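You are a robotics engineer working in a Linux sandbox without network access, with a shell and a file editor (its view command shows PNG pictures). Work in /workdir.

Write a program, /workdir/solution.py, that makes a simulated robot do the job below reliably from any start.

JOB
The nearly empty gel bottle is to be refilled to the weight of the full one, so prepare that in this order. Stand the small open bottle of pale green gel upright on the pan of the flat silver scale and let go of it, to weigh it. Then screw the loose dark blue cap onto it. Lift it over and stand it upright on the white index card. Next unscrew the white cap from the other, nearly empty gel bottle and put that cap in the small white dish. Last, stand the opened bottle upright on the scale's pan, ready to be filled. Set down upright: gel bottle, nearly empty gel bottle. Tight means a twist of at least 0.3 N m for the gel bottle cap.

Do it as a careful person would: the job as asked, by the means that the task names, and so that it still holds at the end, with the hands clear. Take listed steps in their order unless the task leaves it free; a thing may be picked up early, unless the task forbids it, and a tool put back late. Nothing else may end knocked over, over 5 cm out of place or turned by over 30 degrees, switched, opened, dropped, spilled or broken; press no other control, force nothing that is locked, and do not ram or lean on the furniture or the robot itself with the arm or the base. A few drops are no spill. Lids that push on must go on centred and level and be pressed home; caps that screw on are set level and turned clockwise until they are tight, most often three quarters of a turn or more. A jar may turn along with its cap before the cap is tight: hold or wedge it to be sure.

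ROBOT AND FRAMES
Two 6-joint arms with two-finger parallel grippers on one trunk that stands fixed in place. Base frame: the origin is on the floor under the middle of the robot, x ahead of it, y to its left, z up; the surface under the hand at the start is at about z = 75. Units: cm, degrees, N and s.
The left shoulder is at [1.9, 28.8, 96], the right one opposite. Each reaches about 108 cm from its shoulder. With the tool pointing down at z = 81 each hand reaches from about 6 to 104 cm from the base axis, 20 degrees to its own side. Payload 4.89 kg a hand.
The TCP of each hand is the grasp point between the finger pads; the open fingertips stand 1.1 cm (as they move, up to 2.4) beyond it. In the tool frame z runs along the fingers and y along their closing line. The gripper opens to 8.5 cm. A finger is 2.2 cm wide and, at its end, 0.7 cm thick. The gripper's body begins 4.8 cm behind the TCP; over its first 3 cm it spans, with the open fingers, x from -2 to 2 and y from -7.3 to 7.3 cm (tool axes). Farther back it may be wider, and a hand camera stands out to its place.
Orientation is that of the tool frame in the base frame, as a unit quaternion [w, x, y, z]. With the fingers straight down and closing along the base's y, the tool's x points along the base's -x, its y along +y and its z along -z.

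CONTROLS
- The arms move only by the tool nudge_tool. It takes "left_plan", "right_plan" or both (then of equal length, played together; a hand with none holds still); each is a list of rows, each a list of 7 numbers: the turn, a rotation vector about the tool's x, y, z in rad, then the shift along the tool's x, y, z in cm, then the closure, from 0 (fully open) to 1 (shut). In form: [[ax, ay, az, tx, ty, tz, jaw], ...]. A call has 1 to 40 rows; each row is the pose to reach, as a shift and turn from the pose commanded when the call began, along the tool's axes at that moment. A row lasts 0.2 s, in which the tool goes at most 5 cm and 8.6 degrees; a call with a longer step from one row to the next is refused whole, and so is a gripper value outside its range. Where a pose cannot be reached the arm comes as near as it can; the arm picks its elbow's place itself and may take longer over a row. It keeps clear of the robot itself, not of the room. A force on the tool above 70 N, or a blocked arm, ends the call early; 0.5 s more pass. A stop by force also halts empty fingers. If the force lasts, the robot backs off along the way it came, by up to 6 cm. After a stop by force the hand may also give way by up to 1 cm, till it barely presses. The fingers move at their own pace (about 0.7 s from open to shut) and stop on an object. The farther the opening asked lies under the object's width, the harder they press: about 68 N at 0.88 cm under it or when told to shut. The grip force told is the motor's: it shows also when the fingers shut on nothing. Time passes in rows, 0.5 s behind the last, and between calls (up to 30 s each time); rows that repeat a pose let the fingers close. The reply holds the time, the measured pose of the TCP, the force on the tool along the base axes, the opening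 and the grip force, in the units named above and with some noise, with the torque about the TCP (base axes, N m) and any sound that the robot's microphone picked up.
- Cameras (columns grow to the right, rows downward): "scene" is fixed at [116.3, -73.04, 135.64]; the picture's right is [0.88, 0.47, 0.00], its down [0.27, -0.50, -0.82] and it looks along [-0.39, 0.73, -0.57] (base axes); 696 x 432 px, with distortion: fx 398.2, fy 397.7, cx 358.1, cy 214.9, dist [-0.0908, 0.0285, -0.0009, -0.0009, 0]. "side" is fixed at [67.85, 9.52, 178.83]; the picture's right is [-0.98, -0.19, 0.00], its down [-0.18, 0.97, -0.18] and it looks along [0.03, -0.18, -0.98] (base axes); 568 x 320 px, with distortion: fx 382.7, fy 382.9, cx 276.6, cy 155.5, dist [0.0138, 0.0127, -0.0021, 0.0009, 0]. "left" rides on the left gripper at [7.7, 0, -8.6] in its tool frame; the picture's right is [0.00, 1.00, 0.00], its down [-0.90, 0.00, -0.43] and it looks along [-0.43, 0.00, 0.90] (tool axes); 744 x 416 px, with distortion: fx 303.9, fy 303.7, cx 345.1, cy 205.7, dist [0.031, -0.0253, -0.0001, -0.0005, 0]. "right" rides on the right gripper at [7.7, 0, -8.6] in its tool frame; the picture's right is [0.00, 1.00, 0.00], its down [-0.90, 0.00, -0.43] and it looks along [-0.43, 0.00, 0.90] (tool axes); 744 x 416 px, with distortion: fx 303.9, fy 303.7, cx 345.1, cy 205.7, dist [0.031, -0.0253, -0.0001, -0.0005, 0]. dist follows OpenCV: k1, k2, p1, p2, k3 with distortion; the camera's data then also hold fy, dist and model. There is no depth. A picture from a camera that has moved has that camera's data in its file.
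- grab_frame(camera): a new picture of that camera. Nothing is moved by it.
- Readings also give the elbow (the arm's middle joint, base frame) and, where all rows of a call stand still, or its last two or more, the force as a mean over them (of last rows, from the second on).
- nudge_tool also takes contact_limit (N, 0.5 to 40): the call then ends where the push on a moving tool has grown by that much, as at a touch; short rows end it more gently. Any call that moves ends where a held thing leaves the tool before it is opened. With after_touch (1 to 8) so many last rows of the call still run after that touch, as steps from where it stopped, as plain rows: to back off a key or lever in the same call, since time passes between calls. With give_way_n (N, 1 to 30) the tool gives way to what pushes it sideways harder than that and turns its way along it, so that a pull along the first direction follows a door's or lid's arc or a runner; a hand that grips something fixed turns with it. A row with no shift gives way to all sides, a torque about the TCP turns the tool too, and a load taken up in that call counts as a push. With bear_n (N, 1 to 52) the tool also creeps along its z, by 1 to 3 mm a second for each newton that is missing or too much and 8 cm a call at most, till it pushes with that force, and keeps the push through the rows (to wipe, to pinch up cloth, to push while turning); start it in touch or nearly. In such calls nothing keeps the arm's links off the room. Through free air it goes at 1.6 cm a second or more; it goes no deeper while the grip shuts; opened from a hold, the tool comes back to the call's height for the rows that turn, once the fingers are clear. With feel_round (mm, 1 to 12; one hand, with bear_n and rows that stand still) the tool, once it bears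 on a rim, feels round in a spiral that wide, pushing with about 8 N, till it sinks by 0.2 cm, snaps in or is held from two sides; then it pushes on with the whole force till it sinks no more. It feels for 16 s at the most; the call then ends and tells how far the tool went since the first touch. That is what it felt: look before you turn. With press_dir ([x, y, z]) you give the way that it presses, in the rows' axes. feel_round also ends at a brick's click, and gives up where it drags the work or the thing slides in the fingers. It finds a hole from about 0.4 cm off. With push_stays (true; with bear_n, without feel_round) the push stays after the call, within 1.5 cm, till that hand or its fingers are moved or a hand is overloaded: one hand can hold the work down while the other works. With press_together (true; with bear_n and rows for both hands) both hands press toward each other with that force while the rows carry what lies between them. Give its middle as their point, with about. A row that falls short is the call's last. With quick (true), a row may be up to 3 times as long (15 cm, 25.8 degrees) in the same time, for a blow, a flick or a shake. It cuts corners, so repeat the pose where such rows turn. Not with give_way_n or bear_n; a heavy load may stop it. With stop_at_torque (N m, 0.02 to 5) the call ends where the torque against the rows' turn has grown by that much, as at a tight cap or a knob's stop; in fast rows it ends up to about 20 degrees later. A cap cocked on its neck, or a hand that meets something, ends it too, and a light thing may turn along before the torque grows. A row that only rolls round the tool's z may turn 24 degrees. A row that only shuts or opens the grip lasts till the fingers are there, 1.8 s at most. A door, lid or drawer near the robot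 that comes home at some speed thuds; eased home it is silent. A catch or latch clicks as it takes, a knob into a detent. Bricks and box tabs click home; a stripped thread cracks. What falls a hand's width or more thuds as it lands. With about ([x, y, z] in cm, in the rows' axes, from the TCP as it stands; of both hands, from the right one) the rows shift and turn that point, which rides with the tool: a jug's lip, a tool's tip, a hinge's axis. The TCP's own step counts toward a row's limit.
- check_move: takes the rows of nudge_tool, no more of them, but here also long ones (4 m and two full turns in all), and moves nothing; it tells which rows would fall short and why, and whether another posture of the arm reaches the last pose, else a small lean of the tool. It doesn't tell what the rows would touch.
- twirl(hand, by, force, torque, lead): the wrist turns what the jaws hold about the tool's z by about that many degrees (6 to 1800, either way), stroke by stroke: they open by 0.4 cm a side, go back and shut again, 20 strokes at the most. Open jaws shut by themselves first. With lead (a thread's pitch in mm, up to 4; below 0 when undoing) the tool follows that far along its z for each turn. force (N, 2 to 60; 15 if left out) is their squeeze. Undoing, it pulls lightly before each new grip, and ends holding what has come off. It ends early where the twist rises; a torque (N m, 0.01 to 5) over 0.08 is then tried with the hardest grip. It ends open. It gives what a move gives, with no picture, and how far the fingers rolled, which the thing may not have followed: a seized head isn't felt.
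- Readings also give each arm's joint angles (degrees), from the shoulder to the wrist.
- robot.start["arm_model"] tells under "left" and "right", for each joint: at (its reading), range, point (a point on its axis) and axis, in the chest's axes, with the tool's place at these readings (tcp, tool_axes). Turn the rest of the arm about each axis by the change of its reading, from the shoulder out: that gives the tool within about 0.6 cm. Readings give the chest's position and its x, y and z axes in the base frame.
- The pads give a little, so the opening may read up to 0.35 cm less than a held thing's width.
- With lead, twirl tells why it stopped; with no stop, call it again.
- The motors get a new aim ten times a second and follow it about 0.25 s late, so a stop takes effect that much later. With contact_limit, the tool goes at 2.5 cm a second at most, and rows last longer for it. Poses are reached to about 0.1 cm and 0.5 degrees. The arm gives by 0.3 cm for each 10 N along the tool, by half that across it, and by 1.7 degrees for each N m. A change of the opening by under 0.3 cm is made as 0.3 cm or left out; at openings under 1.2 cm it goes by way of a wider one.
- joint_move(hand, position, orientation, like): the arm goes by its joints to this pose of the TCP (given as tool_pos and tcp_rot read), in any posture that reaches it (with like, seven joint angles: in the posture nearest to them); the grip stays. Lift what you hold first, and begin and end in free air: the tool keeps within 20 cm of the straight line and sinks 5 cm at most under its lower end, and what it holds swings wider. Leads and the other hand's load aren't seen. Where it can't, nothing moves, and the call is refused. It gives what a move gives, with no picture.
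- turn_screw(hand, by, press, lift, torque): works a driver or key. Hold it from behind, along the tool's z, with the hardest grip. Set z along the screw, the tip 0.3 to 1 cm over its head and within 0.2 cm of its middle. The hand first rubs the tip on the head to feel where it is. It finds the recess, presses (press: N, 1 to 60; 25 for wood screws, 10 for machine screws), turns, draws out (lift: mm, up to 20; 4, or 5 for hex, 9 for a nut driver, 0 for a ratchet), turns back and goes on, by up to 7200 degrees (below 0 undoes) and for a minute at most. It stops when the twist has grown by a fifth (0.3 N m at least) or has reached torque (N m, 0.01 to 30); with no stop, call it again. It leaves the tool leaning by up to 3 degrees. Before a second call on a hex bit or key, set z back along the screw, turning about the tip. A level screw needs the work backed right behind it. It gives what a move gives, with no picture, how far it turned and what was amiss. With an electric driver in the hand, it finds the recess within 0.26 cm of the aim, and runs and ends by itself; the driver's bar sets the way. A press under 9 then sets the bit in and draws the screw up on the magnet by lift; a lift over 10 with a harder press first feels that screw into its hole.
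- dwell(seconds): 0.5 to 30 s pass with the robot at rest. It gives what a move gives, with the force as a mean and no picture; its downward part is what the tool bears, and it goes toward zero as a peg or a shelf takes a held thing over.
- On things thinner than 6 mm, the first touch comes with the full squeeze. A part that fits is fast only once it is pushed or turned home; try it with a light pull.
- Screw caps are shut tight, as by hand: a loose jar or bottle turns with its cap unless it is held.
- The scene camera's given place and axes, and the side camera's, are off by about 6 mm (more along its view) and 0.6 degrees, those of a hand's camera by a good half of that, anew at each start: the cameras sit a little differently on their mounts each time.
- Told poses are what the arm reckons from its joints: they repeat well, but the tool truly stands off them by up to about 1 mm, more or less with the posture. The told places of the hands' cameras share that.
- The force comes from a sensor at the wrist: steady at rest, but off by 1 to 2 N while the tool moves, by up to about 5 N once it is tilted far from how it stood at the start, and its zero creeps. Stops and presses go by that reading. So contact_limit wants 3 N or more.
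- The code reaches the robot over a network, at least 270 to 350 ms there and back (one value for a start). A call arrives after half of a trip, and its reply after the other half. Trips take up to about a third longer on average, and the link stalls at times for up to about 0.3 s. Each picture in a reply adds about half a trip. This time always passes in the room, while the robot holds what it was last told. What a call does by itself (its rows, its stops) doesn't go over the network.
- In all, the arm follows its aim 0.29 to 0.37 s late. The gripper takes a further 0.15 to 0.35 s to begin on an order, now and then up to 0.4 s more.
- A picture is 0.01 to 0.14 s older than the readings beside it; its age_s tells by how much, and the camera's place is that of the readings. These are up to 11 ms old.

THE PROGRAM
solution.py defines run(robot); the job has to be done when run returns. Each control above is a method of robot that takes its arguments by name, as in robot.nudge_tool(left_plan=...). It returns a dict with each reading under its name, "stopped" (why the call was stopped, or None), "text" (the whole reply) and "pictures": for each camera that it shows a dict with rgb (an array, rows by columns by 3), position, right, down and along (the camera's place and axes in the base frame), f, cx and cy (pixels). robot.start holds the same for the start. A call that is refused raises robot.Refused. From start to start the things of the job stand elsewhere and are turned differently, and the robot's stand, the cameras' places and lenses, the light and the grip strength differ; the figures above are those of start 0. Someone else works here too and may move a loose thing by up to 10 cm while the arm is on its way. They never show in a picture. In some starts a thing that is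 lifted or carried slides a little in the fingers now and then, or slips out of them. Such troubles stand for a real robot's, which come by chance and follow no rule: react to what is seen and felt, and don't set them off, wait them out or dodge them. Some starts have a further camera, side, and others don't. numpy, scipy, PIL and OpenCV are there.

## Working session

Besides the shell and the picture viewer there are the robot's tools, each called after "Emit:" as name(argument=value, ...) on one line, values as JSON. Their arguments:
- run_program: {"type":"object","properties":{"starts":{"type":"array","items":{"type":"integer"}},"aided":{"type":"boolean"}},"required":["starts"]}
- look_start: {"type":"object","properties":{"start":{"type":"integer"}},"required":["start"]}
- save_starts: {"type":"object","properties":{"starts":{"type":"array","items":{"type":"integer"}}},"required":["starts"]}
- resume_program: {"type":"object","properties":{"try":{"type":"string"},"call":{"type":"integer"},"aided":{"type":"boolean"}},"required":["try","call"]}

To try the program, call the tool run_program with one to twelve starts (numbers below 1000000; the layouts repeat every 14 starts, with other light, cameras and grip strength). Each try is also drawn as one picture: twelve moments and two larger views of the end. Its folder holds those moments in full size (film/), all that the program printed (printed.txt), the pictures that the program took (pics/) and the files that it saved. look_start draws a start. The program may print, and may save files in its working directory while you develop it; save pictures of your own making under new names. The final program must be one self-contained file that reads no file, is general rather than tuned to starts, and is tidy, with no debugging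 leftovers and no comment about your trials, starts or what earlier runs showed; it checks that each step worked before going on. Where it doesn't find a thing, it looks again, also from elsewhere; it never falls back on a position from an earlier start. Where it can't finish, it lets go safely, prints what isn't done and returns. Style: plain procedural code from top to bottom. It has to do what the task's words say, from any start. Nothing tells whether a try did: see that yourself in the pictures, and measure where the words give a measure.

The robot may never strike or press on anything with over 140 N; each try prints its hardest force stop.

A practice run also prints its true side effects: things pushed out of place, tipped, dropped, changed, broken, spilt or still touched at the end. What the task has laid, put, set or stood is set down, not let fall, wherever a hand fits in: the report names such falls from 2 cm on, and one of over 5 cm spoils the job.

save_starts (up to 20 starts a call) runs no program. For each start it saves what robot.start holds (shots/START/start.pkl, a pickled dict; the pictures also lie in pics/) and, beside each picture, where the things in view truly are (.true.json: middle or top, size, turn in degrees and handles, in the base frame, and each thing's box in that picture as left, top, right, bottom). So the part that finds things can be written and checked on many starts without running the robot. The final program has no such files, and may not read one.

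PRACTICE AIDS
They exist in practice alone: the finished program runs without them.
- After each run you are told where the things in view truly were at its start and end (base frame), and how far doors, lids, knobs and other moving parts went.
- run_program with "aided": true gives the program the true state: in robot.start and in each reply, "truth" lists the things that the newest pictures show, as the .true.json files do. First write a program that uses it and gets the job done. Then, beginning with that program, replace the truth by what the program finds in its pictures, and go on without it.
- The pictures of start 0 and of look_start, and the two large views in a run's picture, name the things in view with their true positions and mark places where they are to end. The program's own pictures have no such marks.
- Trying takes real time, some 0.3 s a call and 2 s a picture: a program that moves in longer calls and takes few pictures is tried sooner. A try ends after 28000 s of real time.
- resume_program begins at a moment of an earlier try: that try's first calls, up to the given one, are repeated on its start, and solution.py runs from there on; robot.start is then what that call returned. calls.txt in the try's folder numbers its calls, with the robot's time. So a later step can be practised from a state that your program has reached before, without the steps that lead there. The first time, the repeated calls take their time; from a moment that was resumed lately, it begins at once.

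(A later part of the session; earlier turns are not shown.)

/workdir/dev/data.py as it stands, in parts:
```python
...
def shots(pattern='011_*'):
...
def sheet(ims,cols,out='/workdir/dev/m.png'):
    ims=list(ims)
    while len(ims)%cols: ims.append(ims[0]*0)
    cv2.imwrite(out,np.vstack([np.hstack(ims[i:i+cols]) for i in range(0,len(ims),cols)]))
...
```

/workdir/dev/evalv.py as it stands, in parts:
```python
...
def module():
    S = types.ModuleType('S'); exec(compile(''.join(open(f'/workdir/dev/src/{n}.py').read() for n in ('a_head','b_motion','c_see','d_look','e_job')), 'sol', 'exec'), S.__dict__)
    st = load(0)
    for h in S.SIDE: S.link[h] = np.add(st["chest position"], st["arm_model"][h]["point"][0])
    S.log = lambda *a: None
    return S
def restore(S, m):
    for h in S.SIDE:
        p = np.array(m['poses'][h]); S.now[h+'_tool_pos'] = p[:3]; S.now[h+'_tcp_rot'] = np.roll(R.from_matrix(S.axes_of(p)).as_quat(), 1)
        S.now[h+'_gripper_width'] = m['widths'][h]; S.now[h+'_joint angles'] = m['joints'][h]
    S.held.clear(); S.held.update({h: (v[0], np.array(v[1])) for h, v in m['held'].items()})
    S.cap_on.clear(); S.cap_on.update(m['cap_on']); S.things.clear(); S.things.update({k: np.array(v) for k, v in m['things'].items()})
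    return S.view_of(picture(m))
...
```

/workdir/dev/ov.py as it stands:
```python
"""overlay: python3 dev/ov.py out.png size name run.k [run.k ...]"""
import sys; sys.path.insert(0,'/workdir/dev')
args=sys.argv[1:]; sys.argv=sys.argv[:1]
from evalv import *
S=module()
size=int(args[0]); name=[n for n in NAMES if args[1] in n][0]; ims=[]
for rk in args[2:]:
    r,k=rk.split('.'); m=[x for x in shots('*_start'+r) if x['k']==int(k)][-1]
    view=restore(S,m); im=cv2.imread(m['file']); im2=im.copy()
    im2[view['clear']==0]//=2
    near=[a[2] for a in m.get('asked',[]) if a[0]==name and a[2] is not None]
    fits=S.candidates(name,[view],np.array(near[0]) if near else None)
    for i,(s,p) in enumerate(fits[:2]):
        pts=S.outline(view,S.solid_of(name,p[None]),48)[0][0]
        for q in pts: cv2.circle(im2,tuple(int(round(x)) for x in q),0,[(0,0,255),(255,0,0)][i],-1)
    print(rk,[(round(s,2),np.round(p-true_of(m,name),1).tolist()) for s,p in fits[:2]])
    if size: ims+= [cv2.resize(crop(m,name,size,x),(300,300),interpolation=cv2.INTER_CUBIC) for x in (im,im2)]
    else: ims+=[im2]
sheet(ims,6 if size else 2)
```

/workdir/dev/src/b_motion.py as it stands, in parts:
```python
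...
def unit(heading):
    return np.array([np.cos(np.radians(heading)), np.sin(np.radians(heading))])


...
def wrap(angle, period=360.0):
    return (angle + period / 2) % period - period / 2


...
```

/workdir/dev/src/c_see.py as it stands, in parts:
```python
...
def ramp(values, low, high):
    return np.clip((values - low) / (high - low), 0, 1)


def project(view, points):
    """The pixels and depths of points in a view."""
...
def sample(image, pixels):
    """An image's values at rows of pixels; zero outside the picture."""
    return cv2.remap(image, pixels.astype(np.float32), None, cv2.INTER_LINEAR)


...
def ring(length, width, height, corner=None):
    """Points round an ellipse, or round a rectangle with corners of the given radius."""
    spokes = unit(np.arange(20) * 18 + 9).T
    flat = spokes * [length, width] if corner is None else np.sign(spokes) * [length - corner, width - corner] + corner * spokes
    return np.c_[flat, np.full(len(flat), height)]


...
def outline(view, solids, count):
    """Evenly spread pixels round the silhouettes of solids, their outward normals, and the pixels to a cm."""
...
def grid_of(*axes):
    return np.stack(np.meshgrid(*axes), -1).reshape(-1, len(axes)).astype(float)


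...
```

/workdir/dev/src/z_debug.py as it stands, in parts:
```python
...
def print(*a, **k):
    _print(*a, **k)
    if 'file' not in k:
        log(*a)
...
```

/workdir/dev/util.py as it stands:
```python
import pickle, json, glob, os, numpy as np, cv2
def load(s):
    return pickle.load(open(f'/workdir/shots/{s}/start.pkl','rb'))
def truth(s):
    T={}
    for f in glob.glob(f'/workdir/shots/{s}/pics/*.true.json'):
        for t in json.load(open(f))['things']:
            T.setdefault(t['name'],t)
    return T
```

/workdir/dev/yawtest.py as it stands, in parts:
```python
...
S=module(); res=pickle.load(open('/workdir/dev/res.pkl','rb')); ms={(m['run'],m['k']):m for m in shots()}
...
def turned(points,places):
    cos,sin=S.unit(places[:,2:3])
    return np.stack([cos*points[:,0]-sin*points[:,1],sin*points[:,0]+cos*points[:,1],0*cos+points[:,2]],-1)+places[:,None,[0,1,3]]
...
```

```bash
cd /workdir && export OMP_NUM_THREADS=1 OPENBLAS_NUM_THREADS=1 && python3 - <<'EOF'
src=open('/workdir/dev/yawtest.py').read().split('for (L,W,Z')[0]
exec(src)
cs=[c for c in cases if c[0]['kind'] in('inspect capped','inspect on','inspect')]
ims=[]
for r,v,mask,t in cs[::4][:12]:
    # rectified on the plane z=7 in the bottle's true axes
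    g=np.stack(np.meshgrid(np.linspace(-3,3,400),np.linspace(3,-3,400)),-1).reshape(-1,2)
    p=r['place'].copy(); p[2]=t[2]
    P=turned(np.c_[g,np.full(len(g),7.0)],p[None])[0]
    px=S.project(v,P)[0].reshape(400,400,2)
    im=cv2.remap(v['rgb'][:,:,::-1].copy(),px,None,cv2.INTER_CUBIC); im=np.clip(im*1.4,0,255).astype(np.uint8)
    for q in S.ring(1.9,1.25,0): cv2.circle(im,(int(200+q[0]*400/6),int(200-q[1]*400/6)),1,(0,0,255),-1)
    ims.append(im)
sheet(ims,4)
EOF
```

```text
(no output)
```

View /workdir/dev/m.png

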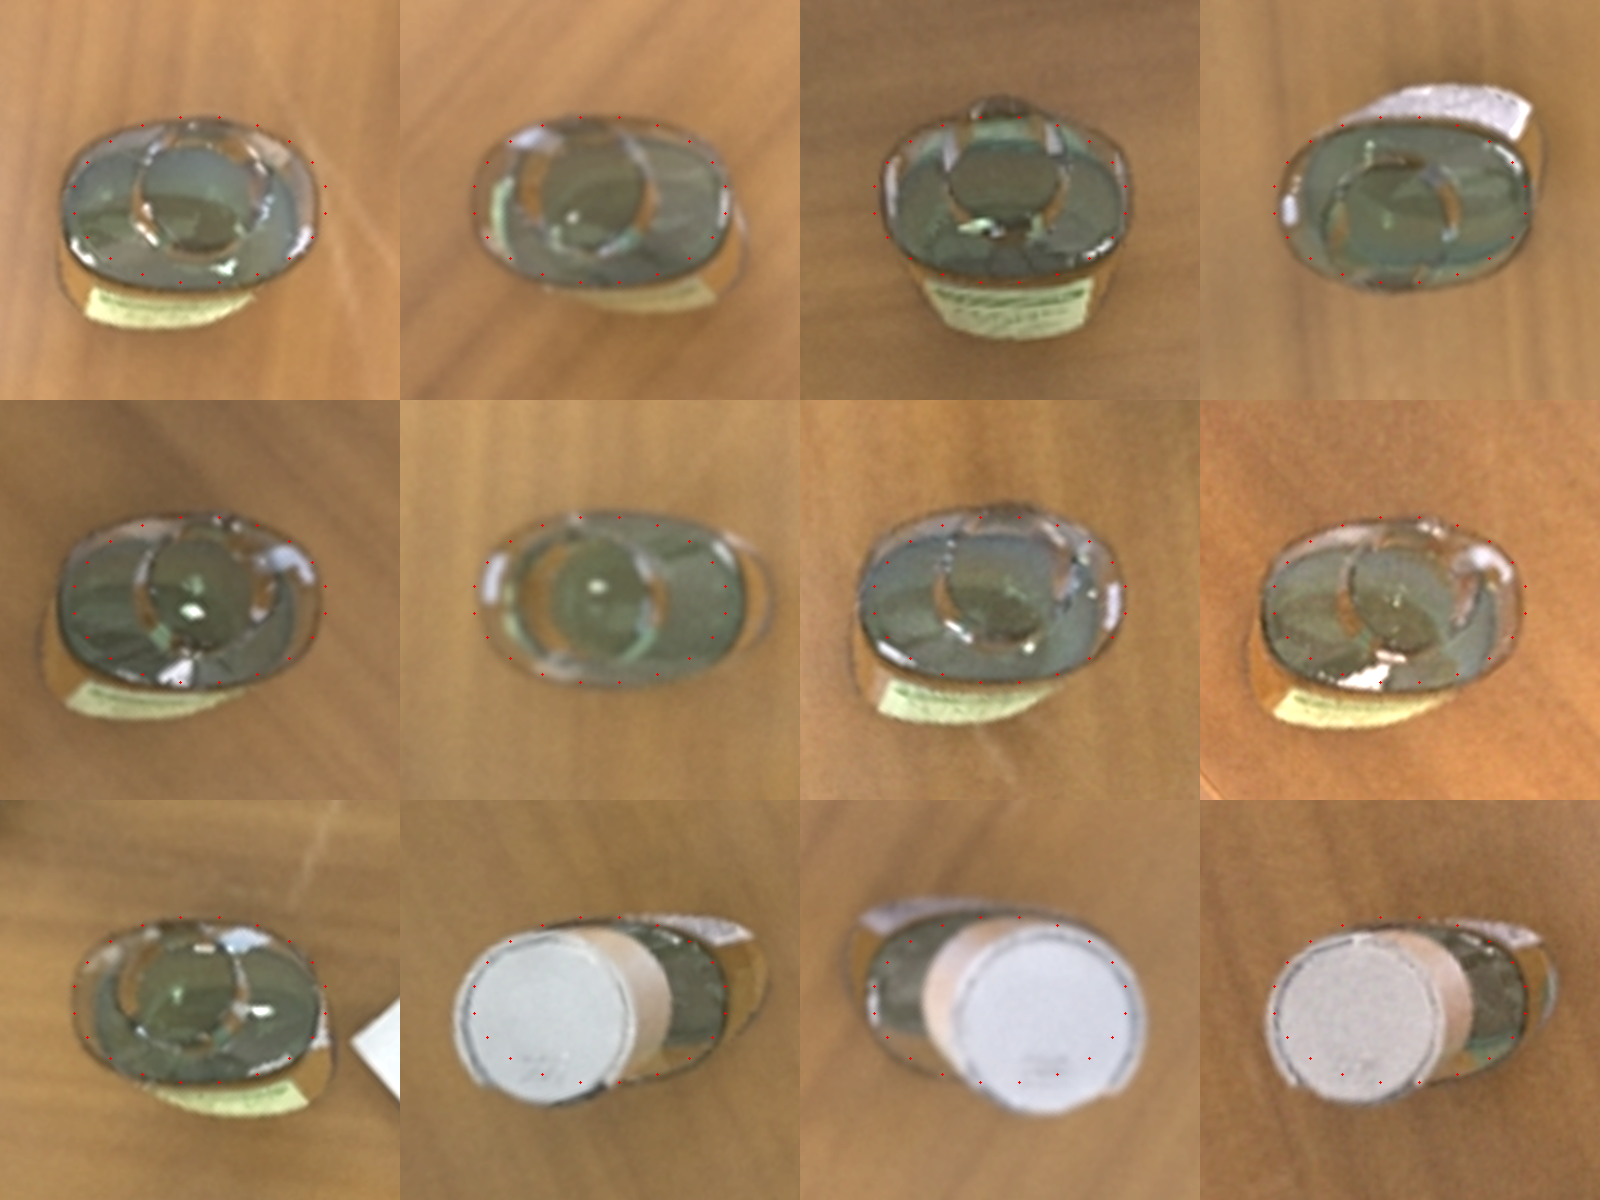

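```bash
cd /workdir && export OMP_NUM_THREADS=1 OPENBLAS_NUM_THREADS=1 && python3 - <<'EOF'
src=open('/workdir/dev/yawtest.py').read().split('for (L,W,Z')[0]
exec(src)
def ring(L,W,Z,p):
    s=S.unit(np.arange(24)*15+7.5).T
    return np.c_[np.sign(s)*abs(s)**p*[L,W],np.full(24,Z)]
for (L,W,Z,band,mode,pw) in [(1.9,1.25,7.0,.12,0,.8),(1.9,1.25,7.0,.12,0,.7),(1.9,1.25,6.7,.12,0,.8),(1.9,1.25,7.0,.18,0,.8),(1.9,1.25,7.0,.12,1,.8),(1.9,1.25,7.0,.18,1,.8),(1.9,1.25,7.3,.15,1,.8),(1.85,1.2,7.0,.15,1,.8),(1.85,1.2,7.0,.15,1,.7)]:
    out={}
    for r,v,mask,t in cases:
        sh=np.arange(-3,4)*0.08
        places=r['place']+S.grid_of(sh,sh,np.arange(0,180,4),[0])
        pts,nr,sc=S.outline(v,turned(ring(L,W,Z,pw),places),40); reach=np.maximum(band*sc,1.5)*nr
        i,c,o=[S.sample(v['colours'][...,0].copy(),pts+k*reach) for k in(-1,0,1)]; cl=S.sample(mask,pts-reach)*S.sample(mask,pts+reach)
        f=S.ramp(np.minimum(i,o)-c,0,0.1) if mode==0 else S.ramp(o-c,0,.2)*0.5+0.5*S.ramp(np.minimum(i,o)-c,-0.02,0.08)
        s=(f*cl).sum(1)/np.maximum(cl.sum(1),15); p=places[np.argmax(s)]
        out.setdefault((r['name'][:4],r['kind']),[]).append((abs(S.wrap(p[2]-t[2],180)),s.max()))
    print(L,W,Z,band,mode,pw,' '.join('%s:%2.0f/%2.0f(%.2f)'%(k[0][0]+''.join(w[0] for w in k[1].split()),np.median(np.array(x)[:,0]),np.max(np.array(x)[:,0]),np.median(np.array(x)[:,1])) for k,x in sorted(out.items())))
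EOF
```

```text
1.9 1.25 7.0 0.12 0 0.8 fh: 4/21(0.21) fhc: 4/10(0.37) fho: 4/24(0.22) fi: 3/ 9(0.34) fic: 4/ 8(0.41) fio: 6/16(0.28) fioc: 4/38(0.47) nh: 3/ 7(0.25) nhc: 4/80(0.36) nic: 4/23(0.53) nio: 1/ 5(0.39)
1.9 1.25 7.0 0.12 0 0.7 fh: 4/76(0.21) fhc: 5/12(0.31) fho: 4/ 8(0.22) fi: 2/ 7(0.33) fic: 4/ 4(0.44) fio: 8/24(0.28) fioc: 2/12(0.47) nh: 2/ 6(0.25) nhc: 6/80(0.35) nic: 3/ 9(0.46) nio: 0/10(0.32)
1.9 1.25 6.7 0.12 0 0.8 fh: 2/12(0.23) fhc: 4/10(0.39) fho: 4/27(0.23) fi: 4/ 9(0.33) fic: 8/16(0.44) fio: 5/14(0.29) fioc: 4/38(0.49) nh: 5/ 8(0.26) nhc: 4/85(0.35) nic: 2/15(0.56) nio: 1/ 5(0.42)
1.9 1.25 7.0 0.18 0 0.8 fh: 4/21(0.33) fhc: 8/16(0.47) fho: 3/24(0.30) fi: 3/ 9(0.44) fic: 6/ 8(0.49) fio:10/15(0.33) fioc: 7/16(0.51) nh: 2/11(0.36) nhc: 5/46(0.50) nic: 3/ 9(0.67) nio: 1/14(0.45)
1.9 1.25 7.0 0.12 1 0.8 fh: 4/40(0.30) fhc: 8/16(0.42) fho: 4/12(0.42) fi: 4/ 9(0.43) fic: 2/ 4(0.53) fio: 3/ 8(0.52) fioc: 4/14(0.66) nh: 4/14(0.30) nhc: 4/87(0.43) nic: 4/ 9(0.56) nio: 1/ 8(0.61)
1.9 1.25 7.0 0.18 1 0.8 fh: 4/35(0.43) fhc: 6/16(0.51) fho: 4/16(0.50) fi: 3/ 9(0.54) fic: 8/12(0.57) fio: 4/12(0.59) fioc: 7/14(0.75) nh: 3/14(0.38) nhc: 5/89(0.53) nic: 4/ 9(0.68) nio: 1/ 5(0.67)
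1.9 1.25 7.3 0.15 1 0.8 fh: 4/49(0.33) fhc: 4/14(0.46) fho: 2/16(0.40) fi: 1/ 8(0.52) fic: 0/ 0(0.54) fio: 2/20(0.52) fioc: 3/ 8(0.73) nh: 6/14(0.32) nhc: 4/85(0.49) nic: 2/ 7(0.65) nio: 2/ 5(0.59)
1.85 1.2 7.0 0.15 1 0.8 fh: 4/65(0.36) fhc: 6/12(0.50) fho: 4/16(0.48) fi: 5/ 9(0.49) fic: 4/ 8(0.61) fio: 3/ 8(0.58) fioc: 3/16(0.74) nh: 5/11(0.32) nhc: 8/75(0.49) nic: 5/14(0.63) nio: 3/ 8(0.58)
1.85 1.2 7.0 0.15 1 0.7 fh: 4/80(0.35) fhc:10/16(0.44) fho: 2/12(0.48) fi: 4/ 9(0.49) fic: 2/ 4(0.59) fio: 2/ 8(0.56) fioc: 5/12(0.76) nh: 4/10(0.32) nhc: 5/88(0.48) nic: 4/10(0.67) nio: 3/ 8(0.61)
```

```bash
cd /workdir && export OMP_NUM_THREADS=1 OPENBLAS_NUM_THREADS=1 && python3 dev/ov.py 0 scale 24.6 20.6 21.31 23.37 | sed 's/np.float64//g'; cp dev/m.png dev/m1.png; python3 dev/ov.py 0 empty 15.28 26.26 21.30 14.29| sed 's/np.float64//g'; python3 -c "
import cv2,numpy as np
a=cv2.imread('dev/m1.png');b=cv2.imread('dev/m.png');cv2.imwrite('dev/m.png',np.vstack([a,b]))"
```

```text
24.6 [((0.75), [-4.0, 0.5, 0.0, 0.0]), ((0.61), [-2.2, 0.5, 0.0, 0.0])]
20.6 [((0.51), [2.0, 0.4, 0.0, 0.0]), ((0.46), [0.1, -0.2, 1.0, 0.0])]
21.31 [((0.5), [2.3, -0.6, -1.0, 0.0]), ((0.47), [0.4, 0.4, -1.0, 0.0])]
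23.37 [((0.55), [2.5, 0.7, 1.0, 0.0]), ((0.5), [3.4, 0.7, 0.0, 0.0])]
15.28 [((0.79), [11.5, -5.1, 166.0, 0.2]), ((0.58), [0.3, -0.2, -6.5, 0.0])]
26.26 [((0.63), [-11.7, -2.2, -48.0, 0.2]), ((0.57), [0.3, -0.3, -168.0, 0.0])]
21.30 [((0.58), [-0.0, 0.1, 1.0, 0.0]), ((0.52), [-8.3, -7.5, 16.0, 0.2])]
14.29 [((0.43), [-10.2, -1.8, 112.5, -1.6]), ((0.41), [-9.3, 1.0, -75.0, -1.6])]
```

View /workdir/dev/m.png

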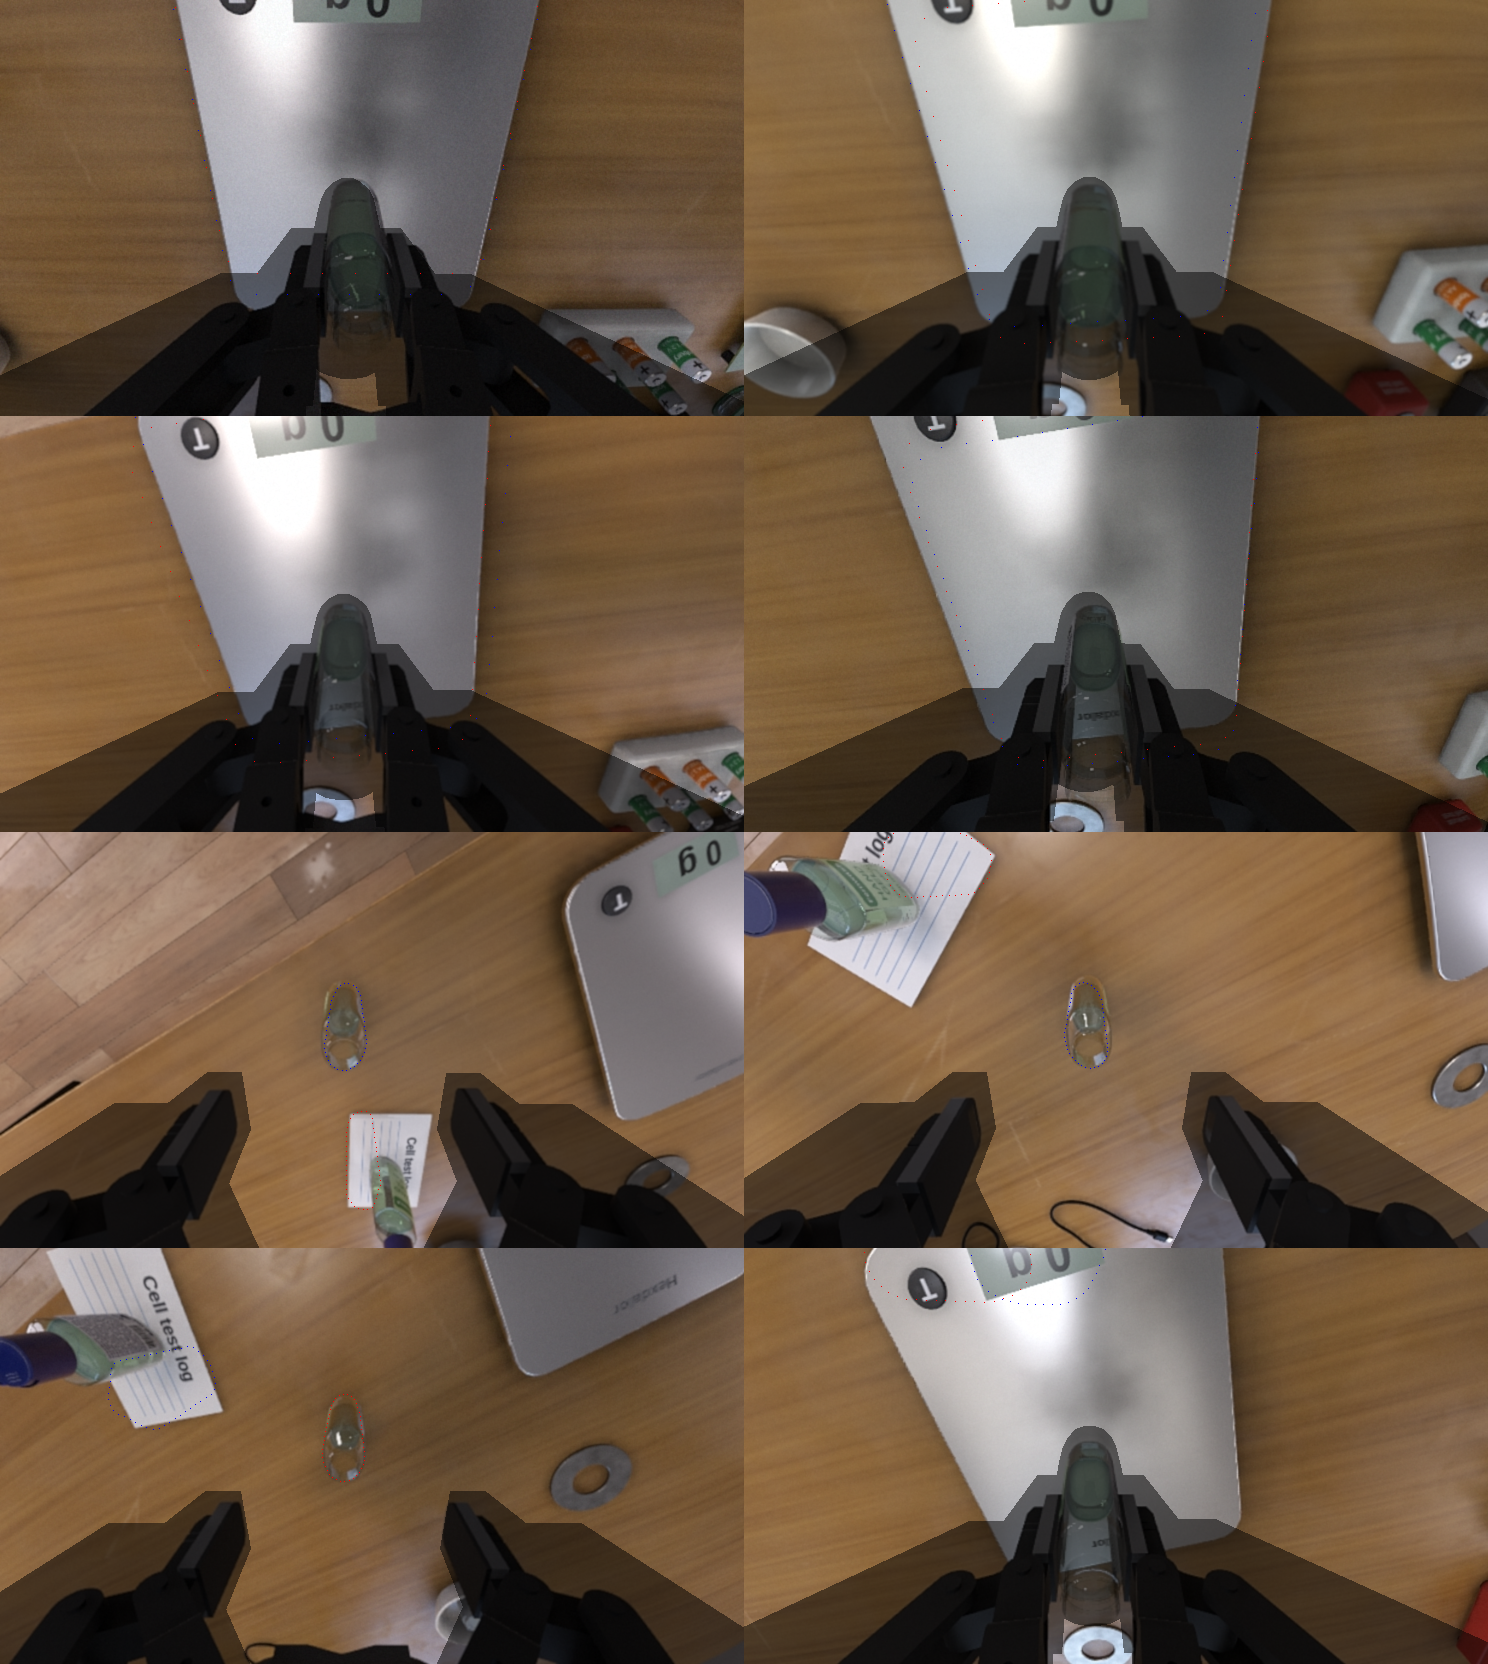

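```bash
cd /workdir && export OMP_NUM_THREADS=1 OPENBLAS_NUM_THREADS=1 && python3 - <<'EOF'
import sys; sys.path.insert(0,'/workdir/dev'); sys.argv=sys.argv[:1]
from evalv import *
S=module(); ims=[]
for r in('19','21'):
    for m in shots('011_start'+r)[:3]:
        v=restore(S,m); im=cv2.imread(m['file']); im[v['clear']==0]//=2; ims.append(im)
sheet([ims[i] for i in (0,3,1,4,2,5)],2)
EOF
```

```text
(no output)
```

View /workdir/dev/m.png

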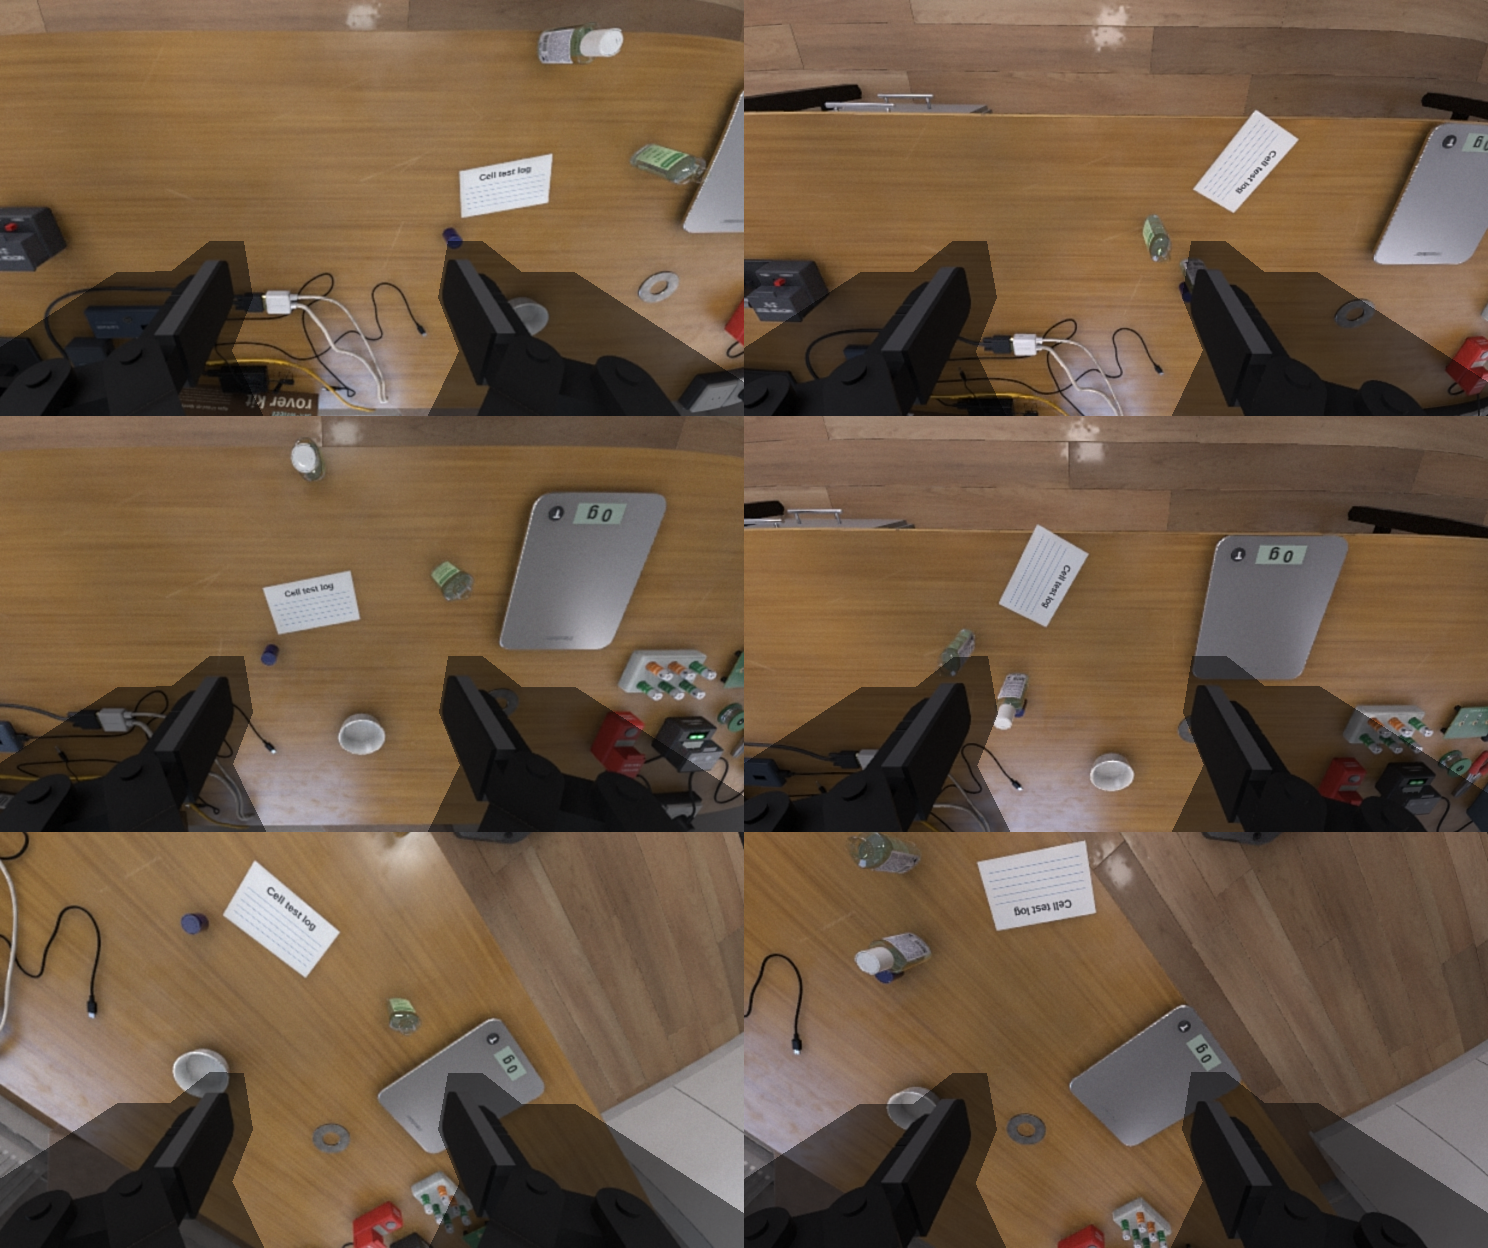

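```bash
cd /workdir && for s in 14 21 23; do echo == $s; grep -n "load\|set down\|carry" runs/011_start$s/log.txt | cut -c1-120 | head -20; done; echo; grep -n "pick_up\|deliver" runs/011_start23/replies.txt | grep -v "lower_onto" | cut -c1-220 | sed 's/  */ /g' | sed -n 1,24p
```

```text
== 14
2:[ 11   22] carry full bottle scale right [ 67.01 -20.11  81.6    7.65   0.  ] [72.28 16.46 83.4  30.15  0.  ]
3:[ 19   44] load full bottle off [-0.29 -0.26 -0.53] tilt 0
7:[ 20   46] set down full bottle [72.29 16.4  77.29] surface 76.8
17:[ 27   60] carry full bottle None left [72.13 15.61 83.4  28.1   0.  ] [ 72.   -3.   81.6 -45.    0. ]
21:[ 35   88] set down full bottle [72.06 -2.99 75.01] surface 75.0
30:[ 89  279] carry full bottle card right [ 72.06  -2.99  81.6  315.     0.  ] [ 76.5  -39.71  81.75 352.5    0.  ]
31:[ 97  301] load full bottle off [-0.17  0.02 -0.46] tilt 0
32:[ 98  304] set down full bottle [ 76.57 -39.7   75.71] surface 75.15
35:[106  318] carry nearly empty bottle None right [56.62  1.12 81.6  68.27  0.  ] [ 58.   -1.   81.6 -30.    0. ]
36:[113  341] set down nearly empty bottle [57.96 -1.01 75.57] surface 75.0
42:[140  465] set down white cap [71.03 -2.   75.05] surface 75.0
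43:[149  491] carry white cap dish left [70.48 -2.72 78.07 52.27 40.  ] [103.93   4.    78.77 -22.73  40.  ]
44:[157  513] load white cap off [-0.   -0.01 -0.01] tilt 0
45:[158  517] set down white cap [104.68   3.63  75.39] surface 75.7
47:[164  526] carry nearly empty bottle scale left [ 57.96  -1.01  81.6  330.     0.  ] [ 72.04  16.11  83.4  345.     0
48:[173  549] load nearly empty bottle off [ 0.1  -0.08  0.03] tilt 0
52:[174  552] set down nearly empty bottle [72.03 16.05 76.8 ] surface 76.8
== 21
2:[  9   18] carry full bottle None right [ 74.95 -17.98  81.6  -14.12   0.  ] [72.    6.   81.6  23.38  0.  ]
3:[ 16   39] set down full bottle [72.11  6.05 76.54] surface 75.0
9:[ 21   52] carry full bottle scale left [72.11  6.05 81.6  23.38  0.  ] [71.61 25.13 83.4   0.88  0.  ]
10:[ 28   70] load full bottle off [-0.11 -0.07  0.02] tilt 1
17:[ 29   73] set down full bottle [71.57 25.13 76.79] surface 76.8
29:[ 39   94] carry blue cap None right [ 87.22 -10.97  77.9   22.72   0.  ] [82.    2.   77.9  22.72  0.  ]
30:[ 46  115] set down blue cap [81.97  1.95 75.  ] surface 75.0
32:[ 48  120] carry full bottle None left [71.41 25.12 83.4   3.74  0.  ] [ 69.    7.   81.6 -30.    0. ]
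37:[ 56  145] set down full bottle [68.96  7.09 74.98] surface 75.0
45:[106  326] carry full bottle card right [ 68.96   7.09  81.6  330.     0.  ] [ 64.39  -5.91  81.75 375.     0.  ]
46:[115  346] load full bottle off [ 0.02 -0.06 -0.28] tilt 0
47:[116  349] set down full bottle [64.44 -5.9  75.52] surface 75.15
50:[124  362] carry nearly empty bottle None right [ 82.1  -10.71  81.6   99.05   0.  ] [ 77.    4.   81.6 -30.    0. ]
51:[133  390] set down nearly empty bottle [76.96  3.95 75.04] surface 75.0
57:[159  516] set down white cap [77.96 -7.98 74.94] surface 75.0
58:[168  542] carry white cap dish left [77.3  -8.22 78.14 19.9  30.  ] [101.34   5.23  78.84 -17.6   30.  ]
59:[175  563] load white cap off [-0.07 -0.02 -0.04] tilt 0
60:[176  568] set down white cap [102.05   5.01  75.43] surface 75.7
64:[182  577] carry nearly empty bottle scale left [ 76.96   3.95  81.6  330.     0.  ] [ 71.6   25.13  83.4  352.5    0
65:[189  594] load nearly empty bottle off [-0.02  0.01  0.03] tilt 0
== 23
18:[ 11   21] carry full bottle scale right [ 71.43 -17.8   81.6   98.11   0.  ] [66.76 20.44 83.4  38.11  0.  ]
19:[ 20   45] load full bottle off [-0.17  0.01 -0.05] tilt 1
23:[ 21   48] set down full bottle [66.8  20.38 76.79] surface 76.8
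34:[ 28   60] carry full bottle None right [66.64 20.6  83.4  32.06  0.  ] [ 80.    2.   81.6 -30.    0. ]
38:[ 35   79] set down full bottle [79.9   1.98 75.01] surface 75.0
46:[ 89  247] carry full bottle card right [ 79.9    1.98  81.6  330.     0.  ] [ 73.96 -27.17  81.75 360.     0.  ]
47:[ 97  267] load full bottle off [ 0.07  0.02 -1.45] tilt 0
49:[ 99  270] set down full bottle [ 73.32 -32.44  76.42] surface 75.15
52:[111  289] carry full bottle card right [ 73.16 -32.47  81.6  358.42   0.  ] [ 72.92 -37.42  81.75 350.92   0.  ]
53:[118  304] load full bottle off [ 0.23 -0.12  0.02] tilt 1
54:[119  307] set down full bottle [ 72.92 -37.38  75.22] surface 75.15
60:[127  321] carry nearly empty bottle None right [ 62.69   3.57  81.6  333.76   0.  ] [ 64.    2.   81.6 330.    0. ]
64:[134  337] set down nearly empty bottle [64.02  2.06 75.  ] surface 75.0
73:[157  454] set down white cap [78.06  3.03 75.  ] surface 75.0
74:[166  479] carry white cap dish left [ 77.41   3.3   78.14 337.04  30.  ] [ 99.72  13.53  78.84 352.04  30.  ]
75:[175  501] load white cap off [0.14 0.16 0.03] tilt 0
76:[176  506] set down white cap [100.48  13.37  75.41] surface 75.7
82:[184  519] carry nearly empty bottle scale left [ 64.02   2.06  81.6  330.     0.  ] [ 67.1   20.44  83.4  352.5    0
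83:[193  539] load nearly empty bottle off [ 0.13  0.13 -0.02] tilt 1
87:[194  542] set down nearly empty bottle [67.04 20.49 76.82] surface 76.8

17:17 nudge_tool 35.1 carry>pick_up>take_hold>set_jaws right [ 71.3 -17.79 81.65 97.87 -0.32] w 2.48 g 75.5 F [0.5, -0.2, 0.2] T [0.06, 0.05, -0.01] 
18:18 nudge_tool 36.7 pick_up>glide>follow>play right [ 71.47 -17.84 83.07 97.86 0.39] w 2.48 g 75.9 F [0.1, 0.2, -1.1] T [-0.01, 0.0, 0.01] 
19:19 nudge_tool 44.8 deliver>travel>follow>play right [66.59 20.41 84.9 38.28 -0.15] w 2.48 g 76.0 F [0.0, 0.5, -0.5] T [-0.07, 0.0, -0.01] 
20:20 grab_frame 44.8 deliver>is_still_there>glance>take_view right [66.59 20.41 84.9 38.28 -0.15] w 2.48 g 76.0 F [0.0, 0.5, -0.5] T [-0.07, 0.0, -0.01] 
21:21 nudge_tool 47.6 deliver>set_down>creep>play right [66.72 20.5 83.44 38.28 -0.15] w 2.48 g 76.0 F [0.3, 0.0, 0.6] T [0.01, 0.04, 0.01] stopped in row 7 (right hand): the force on the tool changed by as much as was 
22:22 nudge_tool 49.3 carry>deliver>set_down>set_jaws right [66.72 20.5 83.43 38.28 -0.15] w 4.76 g 0.1 F [0.3, 0.1, 0.3] T [0.0, 0.03, 0.01] 
32:32 nudge_tool 70.4 carry>pick_up>take_hold>set_jaws right [66.65 20.61 83.45 32.16 0.28] w 2.48 g 75.1 F [0.0, 0.2, -0.5] T [-0.01, 0.0, 0.0] 
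33:33 nudge_tool 72.1 pick_up>glide>follow>play right [66.65 20.61 84.86 32.05 -0.33] w 2.48 g 76.2 F [0.0, 0.3, -0.4] T [-0.03, 0.01, 0.0] 
34:34 nudge_tool 76.7 deliver>travel>follow>play right [ 79.96 1.99 83.15 -30.27 0.11] w 2.48 g 74.9 F [-0.1, 0.2, -0.2] T [-0.01, -0.02, -0.01] 
35:35 nudge_tool 79.0 deliver>set_down>creep>play right [ 79.94 1.98 81.66 -30.27 0.11] w 2.48 g 75.4 F [-0.6, 0.0, 0.6] T [0.0, -0.12, 0.0] stopped in row 7 (right hand): the force on the tool changed by as much as
36:36 nudge_tool 80.9 carry>deliver>set_down>set_jaws right [ 79.94 1.98 81.65 -30.27 0.11] w 4.64 g 0.0 F [-0.6, 0.1, 0.1] T [-0.01, -0.1, 0.0] 
94:94 nudge_tool 260.4 carry>pick_up>take_hold>set_jaws right [ 79.92 2.06 81.65 -29.66 0.3 ] w 2.48 g 75.8 F [0.8, -0.9, -0.1] T [0.11, 0.16, 0.0] 
95:95 nudge_tool 261.9 pick_up>glide>follow>play right [ 79.88 2.01 83.12 -30.27 -0.05] w 2.44 g 49.8 F [0.7, -0.3, 0.3] T [0.11, 0.04, -0.02] 
96:96 nudge_tool 266.6 deliver>travel>follow>play right [ 74.05 -27.26 83.1 0.23 -0.11] w 2.44 g 74.7 F [0.1, -0.1, -0.8] T [0.03, 0.05, -0.01] 
97:97 grab_frame 266.6 deliver>is_still_there>glance>take_view right [ 74.05 -27.26 83.1 0.23 -0.11] w 2.44 g 74.7 F [0.1, -0.1, -0.8] T [0.03, 0.05, -0.01] 
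98:98 nudge_tool 269.0 deliver>travel>follow>play right [ 73.36 -32.36 83.24 -7.45 0.01] w 2.44 g 75.1 F [-0.2, 0.7, -0.8] T [-0.11, -0.02, 0.01] 
99:99 nudge_tool 270.4 deliver>set_down>creep>play right [ 73.35 -32.33 83.07 -7.45 0.01] w 2.44 g 74.5 F [-0.1, 0.6, 0.2] T [-0.05, 0.0, 0.0] stopped in row 3 (right hand): the force on the tool changed by as much a
100:100 nudge_tool 272.1 carry>deliver>set_down>set_jaws right [ 73.35 -32.32 83.07 -7.45 0.01] w 4.64 g 0.1 F [-0.1, 0.3, -0.4] T [-0.03, -0.01, 0.0] 
115:115 nudge_tool 301.1 carry>pick_up>take_hold>set_jaws right [ 73.17 -32.49 81.58 -1.83 0. ] w 2.52 g 76.3 F [-0.7, -0.1, -0.4] T [0.04, -0.09, 0.02] 
116:116 nudge_tool 302.6 pick_up>glide>follow>play right [ 73.18 -32.48 83.08 -1.83 0. ] w 2.52 g 76.5 F [-0.6, -0.3, -1.3] T [0.05, -0.09, -0.01] 
117:117 nudge_tool 304.5 deliver>travel>follow>play right [ 72.97 -37.4 83.26 -8.72 0.11] w 2.52 g 76.7 F [0.2, 0.1, -1.1] T [0.0, 0.05, -0.01] 
118:118 grab_frame 304.5 deliver>is_still_there>glance>take_view right [ 72.97 -37.4 83.26 -8.72 0.11] w 2.52 g 76.7 F [0.2, 0.1, -1.1] T [0.0, 0.05, -0.01] 
119:119 nudge_tool 307.3 deliver>set_down>creep>play right [ 72.93 -37.41 81.8 -9.06 -0.01] w 2.52 g 76.5 F [0.3, 0.6, 0.5] T [-0.01, 0.02, 0.0] stopped in row 7 (right hand): the force on the tool changed by as much
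120:120 nudge_tool 309.1 carry>deliver>set_down>set_jaws right [ 72.93 -37.41 81.8 -9.06 -0.01] w 4.76 g 0.0 F [0.1, 0.1, 0.1] T [-0.01, 0.02, 0.0] 
```

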